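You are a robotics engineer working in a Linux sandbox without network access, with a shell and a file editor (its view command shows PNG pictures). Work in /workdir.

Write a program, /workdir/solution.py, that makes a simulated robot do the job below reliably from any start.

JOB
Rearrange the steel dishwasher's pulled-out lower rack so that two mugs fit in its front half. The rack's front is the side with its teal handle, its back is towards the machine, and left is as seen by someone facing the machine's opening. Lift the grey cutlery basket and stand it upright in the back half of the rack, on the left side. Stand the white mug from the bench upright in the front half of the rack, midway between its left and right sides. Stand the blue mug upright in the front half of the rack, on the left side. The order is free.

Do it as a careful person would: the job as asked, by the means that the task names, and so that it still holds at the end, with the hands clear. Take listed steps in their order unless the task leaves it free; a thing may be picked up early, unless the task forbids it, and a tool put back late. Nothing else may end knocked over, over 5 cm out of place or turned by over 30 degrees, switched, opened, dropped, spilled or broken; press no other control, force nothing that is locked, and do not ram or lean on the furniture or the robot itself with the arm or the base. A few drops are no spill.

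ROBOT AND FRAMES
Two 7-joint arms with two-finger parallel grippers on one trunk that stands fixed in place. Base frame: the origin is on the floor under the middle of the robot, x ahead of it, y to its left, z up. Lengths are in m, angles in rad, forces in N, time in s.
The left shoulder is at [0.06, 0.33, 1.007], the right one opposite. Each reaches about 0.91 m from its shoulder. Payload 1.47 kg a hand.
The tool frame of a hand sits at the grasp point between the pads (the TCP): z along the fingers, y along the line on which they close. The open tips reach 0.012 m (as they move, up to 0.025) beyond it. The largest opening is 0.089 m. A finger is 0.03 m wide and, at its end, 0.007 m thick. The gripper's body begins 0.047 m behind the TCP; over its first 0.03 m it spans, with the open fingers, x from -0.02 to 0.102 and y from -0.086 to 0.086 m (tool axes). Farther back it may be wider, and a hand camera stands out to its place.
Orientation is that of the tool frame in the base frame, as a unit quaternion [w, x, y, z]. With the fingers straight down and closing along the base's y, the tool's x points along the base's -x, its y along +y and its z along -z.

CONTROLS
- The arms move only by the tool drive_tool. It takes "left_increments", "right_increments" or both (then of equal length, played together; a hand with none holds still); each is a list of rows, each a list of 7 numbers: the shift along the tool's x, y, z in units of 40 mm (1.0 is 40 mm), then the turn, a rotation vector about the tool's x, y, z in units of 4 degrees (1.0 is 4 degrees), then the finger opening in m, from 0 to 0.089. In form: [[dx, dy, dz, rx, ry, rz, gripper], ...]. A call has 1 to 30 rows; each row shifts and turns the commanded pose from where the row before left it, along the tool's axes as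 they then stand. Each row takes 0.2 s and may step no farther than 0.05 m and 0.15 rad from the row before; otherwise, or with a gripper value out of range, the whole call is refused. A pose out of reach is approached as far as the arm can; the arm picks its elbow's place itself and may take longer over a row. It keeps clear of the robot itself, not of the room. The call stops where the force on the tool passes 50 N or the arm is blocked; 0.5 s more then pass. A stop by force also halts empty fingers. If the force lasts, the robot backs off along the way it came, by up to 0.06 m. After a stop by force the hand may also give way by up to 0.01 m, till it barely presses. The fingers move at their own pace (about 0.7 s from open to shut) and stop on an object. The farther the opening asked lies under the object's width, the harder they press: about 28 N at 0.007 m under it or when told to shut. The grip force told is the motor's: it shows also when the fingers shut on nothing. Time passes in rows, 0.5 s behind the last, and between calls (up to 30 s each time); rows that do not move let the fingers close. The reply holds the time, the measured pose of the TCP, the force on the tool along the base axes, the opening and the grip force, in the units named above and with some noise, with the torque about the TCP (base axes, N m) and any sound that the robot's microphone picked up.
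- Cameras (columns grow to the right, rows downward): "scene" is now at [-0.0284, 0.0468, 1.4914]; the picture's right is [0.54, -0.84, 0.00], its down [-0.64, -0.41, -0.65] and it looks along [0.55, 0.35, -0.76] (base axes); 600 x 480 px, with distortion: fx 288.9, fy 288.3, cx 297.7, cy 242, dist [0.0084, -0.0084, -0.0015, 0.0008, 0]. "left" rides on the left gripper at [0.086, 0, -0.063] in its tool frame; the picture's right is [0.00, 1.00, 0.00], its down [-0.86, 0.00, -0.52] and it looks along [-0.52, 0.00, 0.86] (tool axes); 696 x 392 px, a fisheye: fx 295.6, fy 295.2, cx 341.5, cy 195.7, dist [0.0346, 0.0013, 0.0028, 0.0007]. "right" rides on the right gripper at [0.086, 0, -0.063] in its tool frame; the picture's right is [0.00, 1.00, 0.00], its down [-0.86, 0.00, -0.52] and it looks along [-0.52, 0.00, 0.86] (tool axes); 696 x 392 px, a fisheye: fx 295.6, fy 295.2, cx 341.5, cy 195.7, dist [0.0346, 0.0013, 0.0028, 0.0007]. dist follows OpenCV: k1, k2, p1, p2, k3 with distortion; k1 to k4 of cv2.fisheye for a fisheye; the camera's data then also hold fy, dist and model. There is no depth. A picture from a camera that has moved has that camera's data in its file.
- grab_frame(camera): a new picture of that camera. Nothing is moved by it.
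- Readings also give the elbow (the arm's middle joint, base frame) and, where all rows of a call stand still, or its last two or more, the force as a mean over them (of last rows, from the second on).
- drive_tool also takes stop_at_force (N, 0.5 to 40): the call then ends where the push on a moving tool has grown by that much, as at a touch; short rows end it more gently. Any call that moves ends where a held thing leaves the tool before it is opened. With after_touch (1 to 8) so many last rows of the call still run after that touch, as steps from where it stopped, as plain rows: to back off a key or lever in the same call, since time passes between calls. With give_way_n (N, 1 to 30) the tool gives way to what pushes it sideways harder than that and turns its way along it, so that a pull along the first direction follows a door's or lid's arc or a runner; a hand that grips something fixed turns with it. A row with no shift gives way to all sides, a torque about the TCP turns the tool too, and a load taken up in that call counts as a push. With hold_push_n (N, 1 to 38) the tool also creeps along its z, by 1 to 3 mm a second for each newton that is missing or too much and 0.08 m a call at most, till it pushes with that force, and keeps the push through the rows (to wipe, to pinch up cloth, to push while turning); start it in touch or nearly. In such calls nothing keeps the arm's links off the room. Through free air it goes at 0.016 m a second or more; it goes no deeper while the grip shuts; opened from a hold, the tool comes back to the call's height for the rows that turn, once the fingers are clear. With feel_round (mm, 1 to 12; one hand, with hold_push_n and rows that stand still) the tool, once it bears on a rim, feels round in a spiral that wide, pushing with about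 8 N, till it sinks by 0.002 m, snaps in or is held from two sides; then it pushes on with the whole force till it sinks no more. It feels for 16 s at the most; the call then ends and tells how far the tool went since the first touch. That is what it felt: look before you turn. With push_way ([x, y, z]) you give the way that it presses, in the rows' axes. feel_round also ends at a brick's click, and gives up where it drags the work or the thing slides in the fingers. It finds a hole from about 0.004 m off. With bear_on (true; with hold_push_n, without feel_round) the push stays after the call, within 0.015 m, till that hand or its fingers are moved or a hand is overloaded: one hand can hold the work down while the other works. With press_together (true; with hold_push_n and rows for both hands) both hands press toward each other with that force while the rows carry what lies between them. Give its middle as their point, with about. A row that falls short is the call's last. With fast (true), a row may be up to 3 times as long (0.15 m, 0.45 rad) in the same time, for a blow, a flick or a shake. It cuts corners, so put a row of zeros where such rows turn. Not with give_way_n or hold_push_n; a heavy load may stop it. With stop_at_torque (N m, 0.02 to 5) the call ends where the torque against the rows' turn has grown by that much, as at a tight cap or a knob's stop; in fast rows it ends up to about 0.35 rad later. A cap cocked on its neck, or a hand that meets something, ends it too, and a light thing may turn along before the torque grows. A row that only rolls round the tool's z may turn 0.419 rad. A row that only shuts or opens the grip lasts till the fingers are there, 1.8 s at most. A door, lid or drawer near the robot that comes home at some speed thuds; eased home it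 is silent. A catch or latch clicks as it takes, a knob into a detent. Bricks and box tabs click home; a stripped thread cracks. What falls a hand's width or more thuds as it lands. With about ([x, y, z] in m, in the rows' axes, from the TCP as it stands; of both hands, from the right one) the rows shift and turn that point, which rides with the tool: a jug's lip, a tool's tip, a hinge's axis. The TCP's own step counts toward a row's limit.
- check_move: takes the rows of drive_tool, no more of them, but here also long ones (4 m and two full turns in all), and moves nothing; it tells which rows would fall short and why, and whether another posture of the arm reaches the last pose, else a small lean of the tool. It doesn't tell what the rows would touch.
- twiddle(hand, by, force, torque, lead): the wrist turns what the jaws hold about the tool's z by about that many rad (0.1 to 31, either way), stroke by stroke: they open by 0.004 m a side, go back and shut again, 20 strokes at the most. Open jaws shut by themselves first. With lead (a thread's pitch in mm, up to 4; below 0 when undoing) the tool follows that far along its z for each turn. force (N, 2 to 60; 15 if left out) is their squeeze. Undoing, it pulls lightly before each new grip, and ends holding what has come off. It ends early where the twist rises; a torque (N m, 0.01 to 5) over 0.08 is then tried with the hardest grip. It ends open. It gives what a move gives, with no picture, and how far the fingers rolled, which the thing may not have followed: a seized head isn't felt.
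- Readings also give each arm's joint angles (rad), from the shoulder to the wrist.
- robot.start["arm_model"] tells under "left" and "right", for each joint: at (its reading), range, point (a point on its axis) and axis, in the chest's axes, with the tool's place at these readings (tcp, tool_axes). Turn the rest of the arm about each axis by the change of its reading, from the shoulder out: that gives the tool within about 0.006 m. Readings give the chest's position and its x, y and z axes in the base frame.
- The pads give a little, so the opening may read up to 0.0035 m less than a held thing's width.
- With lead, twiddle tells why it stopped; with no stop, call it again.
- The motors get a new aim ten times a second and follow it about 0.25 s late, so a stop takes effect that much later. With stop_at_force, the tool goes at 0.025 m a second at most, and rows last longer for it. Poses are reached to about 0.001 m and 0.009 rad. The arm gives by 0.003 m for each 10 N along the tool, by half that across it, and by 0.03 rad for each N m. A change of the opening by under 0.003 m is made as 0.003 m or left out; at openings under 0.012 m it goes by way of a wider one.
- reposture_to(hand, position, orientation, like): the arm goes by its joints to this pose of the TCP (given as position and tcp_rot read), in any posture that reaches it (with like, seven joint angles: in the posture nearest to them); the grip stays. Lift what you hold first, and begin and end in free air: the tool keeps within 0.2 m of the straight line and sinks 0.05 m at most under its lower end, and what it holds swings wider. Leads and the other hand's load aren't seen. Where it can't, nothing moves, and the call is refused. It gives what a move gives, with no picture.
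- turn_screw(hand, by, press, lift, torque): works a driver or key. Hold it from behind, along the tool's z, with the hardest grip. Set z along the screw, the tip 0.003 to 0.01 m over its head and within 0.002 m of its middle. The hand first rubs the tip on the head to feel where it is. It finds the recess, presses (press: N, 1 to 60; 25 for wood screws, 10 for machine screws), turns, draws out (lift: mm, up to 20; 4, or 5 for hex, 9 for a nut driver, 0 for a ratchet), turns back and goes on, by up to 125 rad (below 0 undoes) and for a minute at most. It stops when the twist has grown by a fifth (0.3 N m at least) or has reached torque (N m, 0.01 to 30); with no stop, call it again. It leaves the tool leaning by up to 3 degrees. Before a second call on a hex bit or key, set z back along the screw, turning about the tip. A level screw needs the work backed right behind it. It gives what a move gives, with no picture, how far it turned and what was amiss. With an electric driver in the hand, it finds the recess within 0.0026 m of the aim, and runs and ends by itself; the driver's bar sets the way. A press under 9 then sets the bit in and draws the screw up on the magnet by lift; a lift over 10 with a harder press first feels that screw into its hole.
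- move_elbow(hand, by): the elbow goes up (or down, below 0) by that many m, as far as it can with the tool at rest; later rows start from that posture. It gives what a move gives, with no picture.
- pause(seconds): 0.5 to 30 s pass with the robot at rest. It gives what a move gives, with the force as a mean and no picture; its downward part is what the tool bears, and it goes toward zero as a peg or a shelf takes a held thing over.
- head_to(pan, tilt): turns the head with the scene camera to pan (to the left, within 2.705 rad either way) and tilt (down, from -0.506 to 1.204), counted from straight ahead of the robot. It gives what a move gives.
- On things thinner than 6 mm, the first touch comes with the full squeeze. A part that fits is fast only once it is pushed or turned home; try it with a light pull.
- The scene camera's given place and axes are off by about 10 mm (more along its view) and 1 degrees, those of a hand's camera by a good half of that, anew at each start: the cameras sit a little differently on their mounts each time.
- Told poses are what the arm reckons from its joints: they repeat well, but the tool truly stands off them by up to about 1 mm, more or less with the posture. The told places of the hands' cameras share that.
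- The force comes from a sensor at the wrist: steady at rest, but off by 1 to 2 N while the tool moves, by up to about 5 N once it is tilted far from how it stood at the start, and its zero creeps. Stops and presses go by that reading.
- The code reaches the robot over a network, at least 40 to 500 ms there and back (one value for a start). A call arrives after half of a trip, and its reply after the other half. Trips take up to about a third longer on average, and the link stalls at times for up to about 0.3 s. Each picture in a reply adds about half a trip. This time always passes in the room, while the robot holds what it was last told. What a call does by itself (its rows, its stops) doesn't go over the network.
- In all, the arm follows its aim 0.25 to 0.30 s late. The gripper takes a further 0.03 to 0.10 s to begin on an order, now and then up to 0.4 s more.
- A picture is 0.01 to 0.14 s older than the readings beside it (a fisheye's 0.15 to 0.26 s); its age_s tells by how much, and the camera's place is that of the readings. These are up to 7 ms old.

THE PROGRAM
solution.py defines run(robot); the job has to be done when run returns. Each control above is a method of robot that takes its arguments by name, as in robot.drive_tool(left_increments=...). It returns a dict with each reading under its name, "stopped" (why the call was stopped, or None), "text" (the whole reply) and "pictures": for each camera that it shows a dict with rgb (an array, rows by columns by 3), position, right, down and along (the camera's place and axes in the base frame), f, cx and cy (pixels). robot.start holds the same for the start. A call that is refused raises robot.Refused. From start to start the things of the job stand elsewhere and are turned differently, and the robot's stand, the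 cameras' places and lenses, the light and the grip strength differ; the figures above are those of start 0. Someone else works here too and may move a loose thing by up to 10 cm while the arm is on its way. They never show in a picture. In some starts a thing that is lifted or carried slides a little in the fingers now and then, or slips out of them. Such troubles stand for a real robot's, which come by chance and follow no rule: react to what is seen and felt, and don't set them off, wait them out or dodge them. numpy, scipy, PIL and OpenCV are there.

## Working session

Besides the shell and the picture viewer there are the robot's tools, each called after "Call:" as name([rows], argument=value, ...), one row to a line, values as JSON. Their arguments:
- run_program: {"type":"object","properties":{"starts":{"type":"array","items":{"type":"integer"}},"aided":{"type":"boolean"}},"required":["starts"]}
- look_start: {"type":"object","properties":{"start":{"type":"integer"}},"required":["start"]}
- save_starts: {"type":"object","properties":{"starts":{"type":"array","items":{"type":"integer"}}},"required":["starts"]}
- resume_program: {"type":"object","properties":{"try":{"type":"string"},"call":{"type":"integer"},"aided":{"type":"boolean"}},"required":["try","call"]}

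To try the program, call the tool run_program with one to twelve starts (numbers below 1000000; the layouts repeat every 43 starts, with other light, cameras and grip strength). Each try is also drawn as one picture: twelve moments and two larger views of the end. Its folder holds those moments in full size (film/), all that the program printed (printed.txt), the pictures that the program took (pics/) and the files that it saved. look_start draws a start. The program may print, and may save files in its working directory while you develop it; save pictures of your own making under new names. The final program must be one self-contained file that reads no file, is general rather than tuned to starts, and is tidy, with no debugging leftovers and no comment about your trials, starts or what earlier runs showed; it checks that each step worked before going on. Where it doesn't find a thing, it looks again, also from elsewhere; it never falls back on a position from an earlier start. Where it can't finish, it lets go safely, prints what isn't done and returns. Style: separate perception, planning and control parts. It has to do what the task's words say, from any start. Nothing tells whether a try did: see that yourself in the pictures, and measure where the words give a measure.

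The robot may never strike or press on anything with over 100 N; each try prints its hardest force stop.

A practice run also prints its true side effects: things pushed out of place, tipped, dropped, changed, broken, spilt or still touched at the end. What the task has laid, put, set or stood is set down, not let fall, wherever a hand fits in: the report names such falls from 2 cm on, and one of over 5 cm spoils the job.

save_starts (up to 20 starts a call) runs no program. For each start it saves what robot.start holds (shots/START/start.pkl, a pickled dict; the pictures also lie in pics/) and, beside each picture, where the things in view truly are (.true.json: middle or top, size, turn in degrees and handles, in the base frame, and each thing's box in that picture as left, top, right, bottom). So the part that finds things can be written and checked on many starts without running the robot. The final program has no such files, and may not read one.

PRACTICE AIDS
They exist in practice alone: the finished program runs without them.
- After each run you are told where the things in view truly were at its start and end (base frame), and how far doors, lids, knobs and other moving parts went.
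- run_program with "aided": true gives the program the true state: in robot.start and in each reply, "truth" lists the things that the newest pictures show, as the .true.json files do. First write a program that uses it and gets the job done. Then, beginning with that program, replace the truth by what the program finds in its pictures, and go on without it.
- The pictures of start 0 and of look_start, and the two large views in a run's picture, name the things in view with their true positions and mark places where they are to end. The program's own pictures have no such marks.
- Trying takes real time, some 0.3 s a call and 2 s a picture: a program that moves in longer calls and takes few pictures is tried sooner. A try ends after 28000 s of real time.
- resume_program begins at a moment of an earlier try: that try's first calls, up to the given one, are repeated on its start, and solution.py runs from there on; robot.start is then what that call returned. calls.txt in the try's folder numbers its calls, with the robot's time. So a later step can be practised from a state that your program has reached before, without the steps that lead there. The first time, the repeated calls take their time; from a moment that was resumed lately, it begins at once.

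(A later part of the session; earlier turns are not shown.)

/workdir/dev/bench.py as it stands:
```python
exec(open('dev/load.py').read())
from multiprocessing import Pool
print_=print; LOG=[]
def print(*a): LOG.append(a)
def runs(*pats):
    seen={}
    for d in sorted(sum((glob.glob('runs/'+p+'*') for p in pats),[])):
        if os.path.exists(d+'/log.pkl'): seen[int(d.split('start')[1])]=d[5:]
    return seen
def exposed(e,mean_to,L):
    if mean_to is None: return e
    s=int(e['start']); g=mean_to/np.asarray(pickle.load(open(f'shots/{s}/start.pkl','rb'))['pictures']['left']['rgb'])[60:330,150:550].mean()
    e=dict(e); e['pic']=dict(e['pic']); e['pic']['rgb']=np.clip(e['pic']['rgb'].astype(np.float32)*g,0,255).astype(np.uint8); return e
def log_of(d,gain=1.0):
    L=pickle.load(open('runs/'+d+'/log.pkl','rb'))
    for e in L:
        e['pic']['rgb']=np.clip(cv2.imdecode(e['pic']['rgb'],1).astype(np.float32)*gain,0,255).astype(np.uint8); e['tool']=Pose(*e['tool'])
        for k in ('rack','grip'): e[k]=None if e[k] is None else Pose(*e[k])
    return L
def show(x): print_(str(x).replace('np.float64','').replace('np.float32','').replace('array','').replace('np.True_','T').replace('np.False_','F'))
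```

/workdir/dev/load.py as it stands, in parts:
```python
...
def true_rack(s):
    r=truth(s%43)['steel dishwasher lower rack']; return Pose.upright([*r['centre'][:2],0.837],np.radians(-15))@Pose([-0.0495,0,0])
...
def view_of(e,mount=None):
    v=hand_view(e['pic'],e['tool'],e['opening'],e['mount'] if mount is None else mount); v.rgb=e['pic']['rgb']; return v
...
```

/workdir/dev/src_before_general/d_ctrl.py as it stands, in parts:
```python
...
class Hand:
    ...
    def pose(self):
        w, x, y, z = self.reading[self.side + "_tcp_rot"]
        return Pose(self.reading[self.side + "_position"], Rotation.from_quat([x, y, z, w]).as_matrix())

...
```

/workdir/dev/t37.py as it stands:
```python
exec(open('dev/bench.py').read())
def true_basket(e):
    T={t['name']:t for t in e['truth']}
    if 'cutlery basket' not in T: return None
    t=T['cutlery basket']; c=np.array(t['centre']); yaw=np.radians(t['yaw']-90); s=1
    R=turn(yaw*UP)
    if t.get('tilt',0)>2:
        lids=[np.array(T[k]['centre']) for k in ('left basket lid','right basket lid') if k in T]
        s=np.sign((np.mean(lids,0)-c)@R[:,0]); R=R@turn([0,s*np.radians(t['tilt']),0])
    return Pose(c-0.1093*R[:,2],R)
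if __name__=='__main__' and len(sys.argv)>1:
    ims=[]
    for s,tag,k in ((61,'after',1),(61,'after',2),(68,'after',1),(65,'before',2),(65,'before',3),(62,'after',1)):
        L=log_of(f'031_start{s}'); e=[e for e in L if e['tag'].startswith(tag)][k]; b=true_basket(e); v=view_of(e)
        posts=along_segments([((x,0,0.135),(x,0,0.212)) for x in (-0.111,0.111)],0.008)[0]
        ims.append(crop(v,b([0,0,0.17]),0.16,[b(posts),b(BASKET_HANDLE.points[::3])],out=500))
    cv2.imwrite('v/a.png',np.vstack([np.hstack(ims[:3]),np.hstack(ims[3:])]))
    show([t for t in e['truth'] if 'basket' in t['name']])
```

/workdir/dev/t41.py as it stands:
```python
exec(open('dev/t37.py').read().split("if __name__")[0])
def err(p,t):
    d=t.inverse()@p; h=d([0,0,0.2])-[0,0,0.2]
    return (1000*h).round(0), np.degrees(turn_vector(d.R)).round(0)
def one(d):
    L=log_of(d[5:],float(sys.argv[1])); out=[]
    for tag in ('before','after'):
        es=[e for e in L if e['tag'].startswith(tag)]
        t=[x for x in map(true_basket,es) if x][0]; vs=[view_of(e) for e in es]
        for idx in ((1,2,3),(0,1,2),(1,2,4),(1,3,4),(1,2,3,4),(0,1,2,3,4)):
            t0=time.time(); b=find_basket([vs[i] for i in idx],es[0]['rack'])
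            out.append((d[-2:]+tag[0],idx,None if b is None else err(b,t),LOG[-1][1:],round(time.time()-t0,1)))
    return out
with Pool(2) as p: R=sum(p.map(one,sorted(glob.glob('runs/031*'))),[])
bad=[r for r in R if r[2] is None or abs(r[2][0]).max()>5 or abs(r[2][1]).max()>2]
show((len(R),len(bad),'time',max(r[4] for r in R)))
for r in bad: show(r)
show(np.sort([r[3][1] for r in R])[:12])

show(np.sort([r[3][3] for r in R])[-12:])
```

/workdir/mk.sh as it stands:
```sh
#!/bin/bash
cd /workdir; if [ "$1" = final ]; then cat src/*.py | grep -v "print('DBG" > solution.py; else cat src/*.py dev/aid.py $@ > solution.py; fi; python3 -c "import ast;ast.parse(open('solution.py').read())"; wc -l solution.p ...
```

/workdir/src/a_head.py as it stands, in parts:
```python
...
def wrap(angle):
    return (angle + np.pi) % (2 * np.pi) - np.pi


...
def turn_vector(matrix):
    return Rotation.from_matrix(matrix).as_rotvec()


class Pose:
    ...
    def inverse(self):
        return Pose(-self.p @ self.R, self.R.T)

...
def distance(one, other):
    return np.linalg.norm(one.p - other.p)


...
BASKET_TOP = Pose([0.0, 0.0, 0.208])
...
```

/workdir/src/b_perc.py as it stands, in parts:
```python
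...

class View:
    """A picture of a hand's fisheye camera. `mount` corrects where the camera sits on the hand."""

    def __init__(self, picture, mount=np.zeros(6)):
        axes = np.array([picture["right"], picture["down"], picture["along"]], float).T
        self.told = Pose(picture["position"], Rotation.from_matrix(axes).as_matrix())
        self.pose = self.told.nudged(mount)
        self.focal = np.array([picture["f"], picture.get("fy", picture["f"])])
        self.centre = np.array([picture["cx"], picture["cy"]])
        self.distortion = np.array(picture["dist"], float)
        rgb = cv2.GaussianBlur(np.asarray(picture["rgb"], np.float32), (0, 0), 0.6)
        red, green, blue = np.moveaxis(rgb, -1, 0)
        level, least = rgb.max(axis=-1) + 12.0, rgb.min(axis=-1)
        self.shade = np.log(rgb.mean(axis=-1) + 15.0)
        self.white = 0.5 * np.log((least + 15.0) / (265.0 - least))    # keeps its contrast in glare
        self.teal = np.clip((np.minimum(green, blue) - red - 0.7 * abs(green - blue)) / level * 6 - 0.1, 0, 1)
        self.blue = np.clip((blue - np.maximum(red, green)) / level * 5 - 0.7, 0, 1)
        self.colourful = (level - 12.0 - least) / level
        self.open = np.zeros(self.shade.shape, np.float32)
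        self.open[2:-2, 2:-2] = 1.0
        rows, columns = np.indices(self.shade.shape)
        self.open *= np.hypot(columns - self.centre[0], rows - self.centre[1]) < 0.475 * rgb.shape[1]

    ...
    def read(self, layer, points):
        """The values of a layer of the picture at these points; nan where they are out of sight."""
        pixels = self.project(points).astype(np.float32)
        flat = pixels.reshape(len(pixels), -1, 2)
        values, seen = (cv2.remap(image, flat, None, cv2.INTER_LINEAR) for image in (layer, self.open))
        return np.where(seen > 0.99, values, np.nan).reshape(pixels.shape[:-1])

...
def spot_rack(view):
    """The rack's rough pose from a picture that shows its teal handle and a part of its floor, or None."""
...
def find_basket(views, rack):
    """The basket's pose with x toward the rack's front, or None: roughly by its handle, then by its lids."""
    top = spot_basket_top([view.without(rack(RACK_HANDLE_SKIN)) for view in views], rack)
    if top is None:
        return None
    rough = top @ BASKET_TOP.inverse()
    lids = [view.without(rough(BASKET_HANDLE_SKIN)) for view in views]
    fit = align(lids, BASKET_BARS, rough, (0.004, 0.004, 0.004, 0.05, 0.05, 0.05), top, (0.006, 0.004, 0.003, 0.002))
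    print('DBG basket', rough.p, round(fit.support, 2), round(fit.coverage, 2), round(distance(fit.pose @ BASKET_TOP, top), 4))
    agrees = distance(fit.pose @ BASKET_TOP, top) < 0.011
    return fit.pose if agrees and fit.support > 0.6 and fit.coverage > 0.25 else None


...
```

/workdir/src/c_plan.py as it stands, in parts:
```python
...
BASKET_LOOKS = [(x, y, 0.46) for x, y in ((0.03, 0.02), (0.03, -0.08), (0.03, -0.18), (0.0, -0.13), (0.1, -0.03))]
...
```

View /workdir/v/a.png

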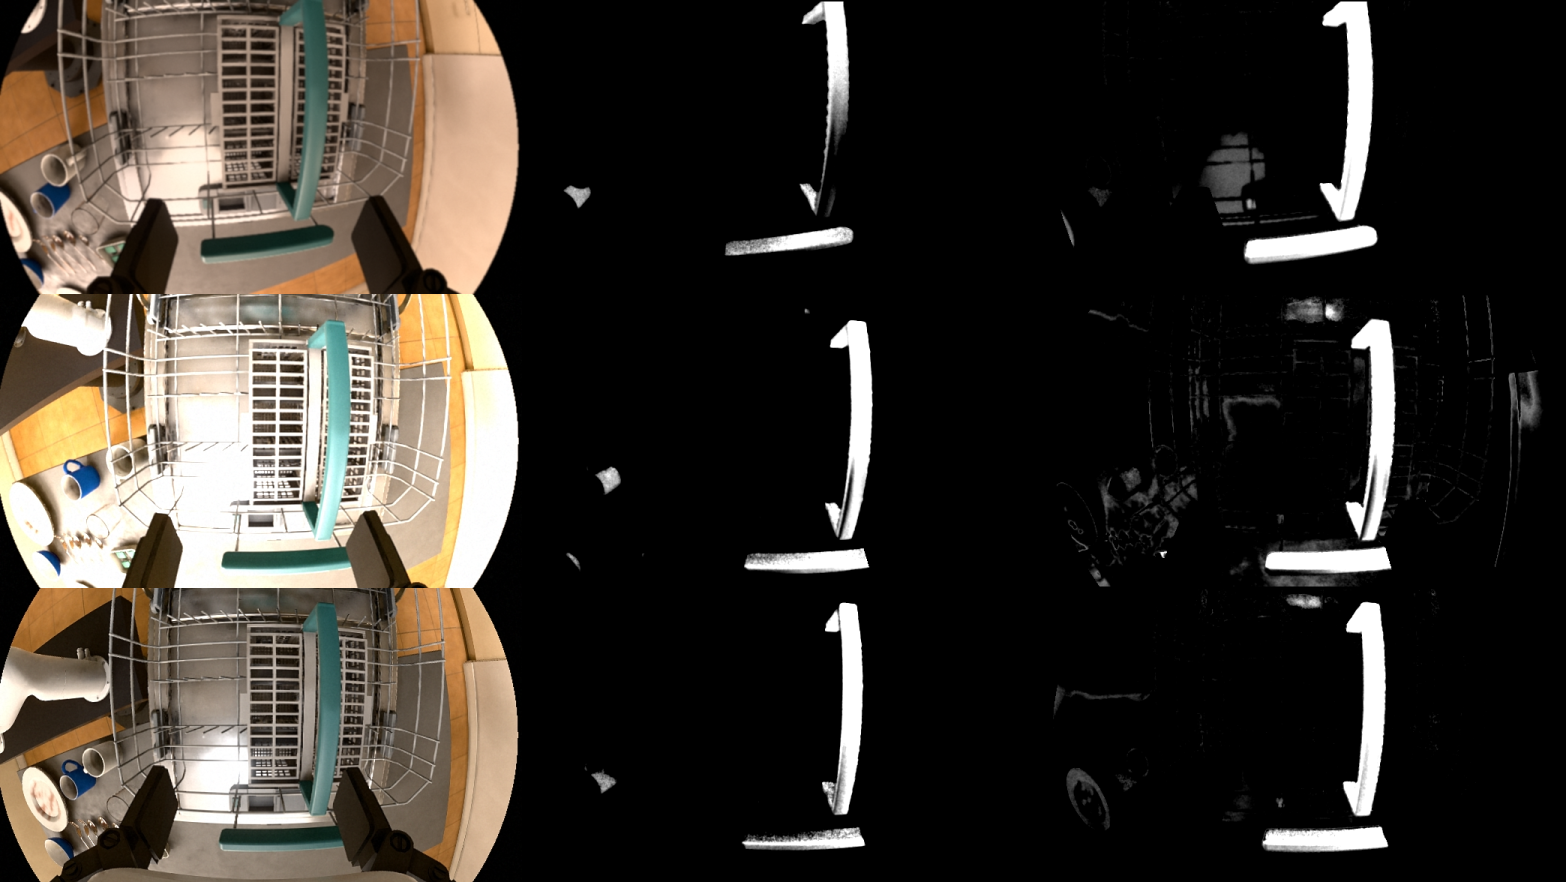

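```bash
cd /workdir && python3 - <<'EOF'
p='src/b_perc.py'; s=open(p).read()
s=s.replace('''class View:
    """A picture of a hand's fisheye camera.''','''def without_cast(rgb):
    """The picture with its commonest pale tint made grey; what is burnt out stays white."""
    usable = rgb[(rgb.min(axis=-1) > 50) & (rgb.max(axis=-1) < 245)][::16]
    tints, grey = usable / usable.mean(axis=1, keepdims=True), np.ones(3, np.float32)
    for radius in (0.25, 0.12, 0.06):
        near = tints[np.linalg.norm(tints - grey, axis=1) < radius]
        grey = np.median(near, axis=0) if len(near) > 50 else grey
    return np.minimum(rgb / grey, 255 / grey.max())


def tealness(rgb):
    red, green, blue = np.moveaxis(without_cast(rgb), -1, 0)
    lead = np.minimum(green, blue) - red - 0.7 * abs(green - blue)
    return np.clip(6 * lead / (np.maximum(green, blue) + 12.0) - 0.1, 0, 1)


class View:
    """A picture of a hand's fisheye camera.''')
s=s.replace('''        self.teal = np.clip((np.minimum(green, blue) - red - 0.7 * abs(green - blue)) / level * 6 - 0.1, 0, 1)
''','''        self.teal = tealness(rgb)
''')
open(p,'w').write(s)
EOF
cat > dev/t45.py <<'EOF'
exec(open('dev/t37.py').read().split("if __name__")[0])
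# rack spotting on first lookouts
gain=float(sys.argv[1])
def one(d):
    L=log_of(d,gain); e=L[0]; v=view_of(e); assert v.teal.dtype==np.float32
    r=spot_rack(v); t=true_rack(int(d.split('start')[1]))
    return d[-3:],LOG[-1][1:],None if r is None else (round(distance(r,t),3),round(np.degrees(wrap(r.yaw-t.yaw)),1))
D=list(runs('026','027','028','029','031','032').values())
with Pool(2) as p: R=p.map(one,D)
show((len(R),'bad',[r for r in R if r[2] is None or r[2][0]>0.03]))
show(sorted((r[1] for r in R))[:6]); show(sorted(r[1][0]/max(r[1][1],.01) for r in R)[:6])
EOF
time python3 dev/t45.py 1.0; python3 dev/t45.py 1.5; python3 dev/t45.py 0.6; for g in 1.0 1.5 0.6; do python3 dev/t41.py $g; done
```

```text
(49, 'bad', [('t74', ((0.04), (0.03)), None), ('t62', ((0.08), (0.04)), None)])
[((0.04), (0.03)), ((0.08), (0.04)), ((0.16), (0.05)), ((0.18), (0.08)), ((0.21), (0.06)), ((0.21), (0.06))]
[(1.3333334), (2.0), (2.2500002), (2.75), (2.875), (2.8999999)]
(49, 'bad', [('t74', ((0.04), (0.03)), None), ('t62', ((0.04), (0.02)), None)])
[((0.04), (0.02)), ((0.04), (0.03)), ((0.16), (0.05)), ((0.19), (0.05)), ((0.19), (0.06)), ((0.22), (0.08))]
[(1.3333334), (2.0), (2.75), (3.0), (3.0), (3.1666667)]
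(49, 'bad', [('t74', ((0.09), (0.04)), None), ('t62', ((0.08), (0.02)), None)])
[((0.08), (0.02)), ((0.09), (0.04)), ((0.16), (0.05)), ((0.18), (0.07)), ((0.21), (0.04)), ((0.21), (0.06))]
[(2.2500002), (2.5714288), (3.0), (3.0), (3.0), (3.125)]
(96, 3, 'time', 0.3)
('61b', (1, 2, 4), None, (([0.4126, 0.7527, 0.8449]), (0.83), (0.62), (0.0111)), 0.1)
('62b', (1, 3, 4), (([5., 3., 1.]), ([-3.,  1.,  0.])), (([0.2715, 0.8091, 0.8394]), (0.74), (0.63), (0.0067)), 0.1)
('62a', (1, 2, 4), None, (([0.1727, 0.6265, 0.9088]), (0.64), (0.62), (0.0123)), 0.2)
[0.64 0.7  0.71 0.72 0.73 0.73 0.74 0.74 0.75 0.75 0.76 0.76]
[0.0077 0.0079 0.0083 0.0083 0.0085 0.0085 0.0089 0.0093 0.0095 0.0096 0.0111 0.0123]
(96, 3, 'time', 0.3)
('62b', (1, 3, 4), (([4., 3., 1.]), ([-3.,  1.,  0.])), (([0.2667, 0.8075, 0.8358]), (0.73), (0.62), (0.0068)), 0.1)
('62a', (1, 2, 4), (([  1., -10.,   0.]), ([ 1., -1., -1.])), (([0.1752, 0.6334, 0.9087]), (0.68), (0.6), (0.0097)), 0.2)
('68a', (0, 1, 2), None, (([0.2283, 0.6153, 0.8987]), (0.47), (0.54), (0.0062)), 0.2)
[0.47 0.68 0.68 0.71 0.73 0.74 0.74 0.74 0.75 0.75 0.75 0.76]
[0.0078 0.008  0.0081 0.0082 0.0082 0.0089 0.009  0.0091 0.0093 0.0095 0.0095 0.0097]
(96, 2, 'time', 0.3)
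('62b', (1, 3, 4), (([4., 3., 1.]), ([-3.,  1.,  0.])), (([0.2729, 0.8047, 0.8385]), (0.74), (0.62), (0.0061)), 0.1)
('62a', (1, 2, 4), None, (([0.1686, 0.6219, 0.9134]), (0.65), (0.61), (0.0122)), 0.2)
[0.65 0.68 0.71 0.72 0.74 0.74 0.74 0.74 0.75 0.76 0.76 0.77]
[0.0079 0.0081 0.0082 0.0082 0.0083 0.0086 0.0088 0.0088 0.0092 0.0094 0.0096 0.0122]
real	0m49.072s
user	1m23.000s
sys	0m1.188s
```

```bash
cd /workdir && grep -H "DBG spot" runs/026_start74/all.txt runs/031_start62/all.txt; grep -h "DBG spot" runs/02[6-9]*/all.txt runs/03[12]*/all.txt | sort | head -8
cat > dev/t46.py <<'EOF'
exec(open('dev/t37.py').read().split("if __name__")[0])
def err(p,t):
    d=t.inverse()@p; h=d([0,0,0.2])-[0,0,0.2]
    return (1000*h).round(0), np.degrees(turn_vector(d.R)).round(0)
def one(d):
    L=log_of(d[5:],float(sys.argv[1])); out=[]; groups=[]; prev=-9
    for i,e in enumerate(L):
        if e['tag'].startswith('locate_basket'):
            first=np.linalg.norm((e['rack'].inverse()(view_of(e).pose.p)-BASKET_LOOKS[0])[:2])<0.035
            if first or i!=prev+1: groups.append([])
            groups[-1].append(e); prev=i
    for es in groups[:6]:
        t=[x for x in map(true_basket,es) if x]; vs=[view_of(e) for e in es]
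        if not t: continue
        for n in range(3,len(vs)+1):
            b=find_basket(vs[:n],es[0]['rack'])
            out.append((d[-3:],n,round(np.degrees(t[-1].tilt)),None if b is None else err(b,t[-1]),LOG[-1][2:]))
    return out
with Pool(2) as p: R=sum(p.map(one,sorted(sum((glob.glob(f'runs/{x}*') for x in sys.argv[2:]),[]))),[])
bad=[r for r in R if r[3] is None or abs(r[3][0]).max()>5 or abs(r[3][1]).max()>2]
show((len(R),len(bad)))
for r in bad: show(r)
show(np.sort([r[4][0] for r in R])[:12]); show(np.sort([r[4][1] for r in R])[:12]); show(np.sort([r[4][2] for r in R])[-12:])
EOF
python3 dev/t46.py 1.0 032
```

```text
runs/026_start74/all.txt:DBG spot [((0.07), (0.45), (0.16), (0.51), array([0.18 , 0.803]), -15), ((0.03), (0.45), (0.13), (0.07), array([0.18 , 0.804]), -15), ((0.03), (0.45), (0.11), (0.18), array([0.191, 0.845]), -15), ((0.03), (0.45), (0.13), (0.0), array([0.179, 0.822]), -15), ((0.02), (0.45), (0.04), (0.81), array([0.686, 0.667]), 165), ((0.02), (0.45), (0.03), (0.51), array([0.703, 0.669]), 165)]
runs/026_start74/all.txt:DBG spot [((0.32), (0.98), (0.23), (0.92), array([0.176, 0.797]), -15), ((0.3), (0.97), (0.23), (0.87), array([0.176, 0.797]), -15), ((0.3), (0.98), (0.23), (0.83), array([0.176, 0.796]), -15), ((0.08), (1.0), (0.07), (0.8), array([0.699, 0.68 ]), 165), ((0.07), (1.0), (0.07), (0.5), array([0.235, 0.533]), 75), ((0.07), (1.0), (0.07), (0.49), array([0.235, 0.533]), 75)]
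runs/031_start62/all.txt:DBG spot 0.04 0.03
runs/031_start62/all.txt:DBG spot 0.36 0.08
DBG spot 0.04 0.03
DBG spot 0.18 0.07
DBG spot 0.22 0.05
DBG spot 0.22 0.06
DBG spot 0.23 0.07
DBG spot 0.24 0.08
DBG spot 0.26 0.06
DBG spot 0.27 0.06
(36, 0)
[0.69 0.73 0.75 0.88 0.89 0.89 0.89 0.9  0.9  0.9  0.91 0.92]
[0.54 0.55 0.56 0.58 0.59 0.59 0.6  0.6  0.6  0.6  0.61 0.61]
[0.0043 0.0048 0.0049 0.0055 0.0061 0.0065 0.0071 0.0072 0.0083 0.0084 0.009  0.0103]
```

```bash
cd /workdir && sed -i "s/round(distance(fit.pose @ BASKET_TOP, top), 4))/(1000 * top.inverse()((fit.pose @ BASKET_TOP).p)).round(1))/" src/b_perc.py && cat > dev/t47.py <<'EOF'
exec(open('dev/t37.py').read().split("if __name__")[0])
def err(p,t):
    d=t.inverse()@p; h=d([0,0,0.2])-[0,0,0.2]
    return (1000*h).round(0), np.degrees(turn_vector(d.R)).round(0)
_al=align; FIT=[]
def align(*a,**k):
    f=_al(*a,**k); FIT.append(f); return f
def one(a):
    d,gain=a; L=log_of(d[5:],gain); out=[]; groups=[]; prev=-9
    if '031' in d:
        for tag in ('before','after'):
            es=[e for e in L if e['tag'].startswith(tag)]
            groups+=[[es[i] for i in idx] for idx in ((1,2,3),(0,1,2),(1,2,4),(1,3,4),(1,2,3,4),(0,1,2,3,4))]
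    else:
        G=[]
        for i,e in enumerate(L):
            if e['tag'].startswith('locate_basket'):
                first=np.linalg.norm((e['rack'].inverse()(view_of(e).pose.p)-BASKET_LOOKS[0])[:2])<0.035
                if first or i!=prev+1: G.append([])
                G[-1].append(e); prev=i
        for es in G[:6]: groups+=[es[:n] for n in range(3,len(es)+1)]
    for es in groups:
        t=[x for x in map(true_basket,es) if x]; vs=[view_of(e) for e in es]
        if not t: continue
        b=find_basket(vs,es[0]['rack'])
        out.append((d[5:8]+d[-3:],gain,len(es),round(np.degrees(t[-1].tilt)),b is not None,err(FIT[-1].pose,t[-1]),*LOG[-1][2:]))
    return out
D=sorted(sum((glob.glob(f'runs/{x}*') for x in sys.argv[2:]),[]))
with Pool(2) as p: R=sum(p.map(one,[(d,float(g)) for d in D for g in sys.argv[1].split(',')]),[])
wrong=lambda r: abs(r[5][0]).max()>5 or abs(r[5][1]).max()>2
show(('n',len(R),'rejected',sum(not r[4] for r in R),'wrong accepted',sum(r[4] and wrong(r) for r in R)))
for r in R:
    if wrong(r) or not r[4]: show(r)
A=np.array([r[8] for r in R if not wrong(r)]); show(np.percentile(A,[0,1,10,50,90,99,100],axis=0))
show(np.sort([r[6] for r in R if not wrong(r)])[:12])
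EOF
python3 dev/t47.py 1.0,1.5,0.6 031 032
```

```text
('n', 396, 'rejected', 4, 'wrong accepted', np.int64(4))
('031t61', 1.0, 3, 0, False, (([-2., -0., -2.]), ([ 1., -1.,  0.])), (0.83), (0.62), ([  3.1,  -0.1, -10.6]))
('031t62', 1.0, 3, 0, True, (([5., 3., 1.]), ([-3.,  1.,  0.])), (0.74), (0.63), ([ 2.3,  5.8, -2.3]))
('031t62', 1.0, 3, 0, False, (([  2., -10.,   0.]), ([ 0., -0., -1.])), (0.64), (0.62), ([ 6.6, -9.8, -3.4]))
('031t62', 1.5, 3, 0, True, (([4., 3., 1.]), ([-3.,  1.,  0.])), (0.73), (0.62), ([-5.1,  4.1,  1.6]))
('031t62', 1.5, 3, 0, True, (([  1., -10.,   0.]), ([ 1., -1., -1.])), (0.68), (0.6), ([ 2.8, -8.5, -3.8]))
('031t62', 0.6, 3, 0, True, (([4., 3., 1.]), ([-3.,  1.,  0.])), (0.74), (0.62), ([ 3.2,  5. , -1.2]))
('031t62', 0.6, 3, 0, False, (([  2., -10.,   0.]), ([ 0., -0., -1.])), (0.65), (0.61), ([ 2.4, -9.3, -7.6]))
('031t68', 1.5, 3, 0, False, (([-23.,  -1.,  -7.]), ([-1., -8.,  0.])), (0.47), (0.54), ([-3.9,  4.8,  0.6]))
[[-10.2    -4.1   -10.6  ]
 [ -8.212  -2.9    -8.7  ]
 [ -4.3    -1.1    -6.3  ]
 [ -0.8     0.4    -2.6  ]
 [  3.82    2.4     1.2  ]
 [  6.736   4.324   5.272]
 [  7.2     6.      9.   ]]
[0.68 0.68 0.68 0.69 0.7  0.7  0.71 0.71 0.71 0.71 0.72 0.72]
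```

```bash
cd /workdir && python3 - <<'EOF'
p='src/b_perc.py'; s=open(p).read()
s=s.replace('''    agrees = distance(fit.pose @ BASKET_TOP, top) < 0.011
''','''    agrees = (abs(top.inverse()(fit.pose(BASKET_TOP.p))) < [0.011, 0.007, 0.013]).all()
''')
open(p,'w').write(s)
EOF
python3 dev/t47.py 1.0,1.5 031 032 | head -8; ./mk.sh
```

```text
('n', 264, 'rejected', 3, 'wrong accepted', np.int64(2))
('031t62', 1.0, 3, 0, True, (([5., 3., 1.]), ([-3.,  1.,  0.])), (0.74), (0.63), ([ 2.3,  5.8, -2.3]))
('031t62', 1.0, 3, 0, False, (([  2., -10.,   0.]), ([ 0., -0., -1.])), (0.64), (0.62), ([ 6.6, -9.8, -3.4]))
('031t62', 1.5, 3, 0, True, (([4., 3., 1.]), ([-3.,  1.,  0.])), (0.73), (0.62), ([-5.1,  4.1,  1.6]))
('031t62', 1.5, 3, 0, False, (([  1., -10.,   0.]), ([ 1., -1., -1.])), (0.68), (0.6), ([ 2.8, -8.5, -3.8]))
('031t68', 1.5, 3, 0, False, (([-23.,  -1.,  -7.]), ([-1., -8.,  0.])), (0.47), (0.54), ([-3.9,  4.8,  0.6]))
[[-10.2    -4.1   -10.6  ]
 [ -8.426  -2.842  -8.7  ]
1399 solution.py
```

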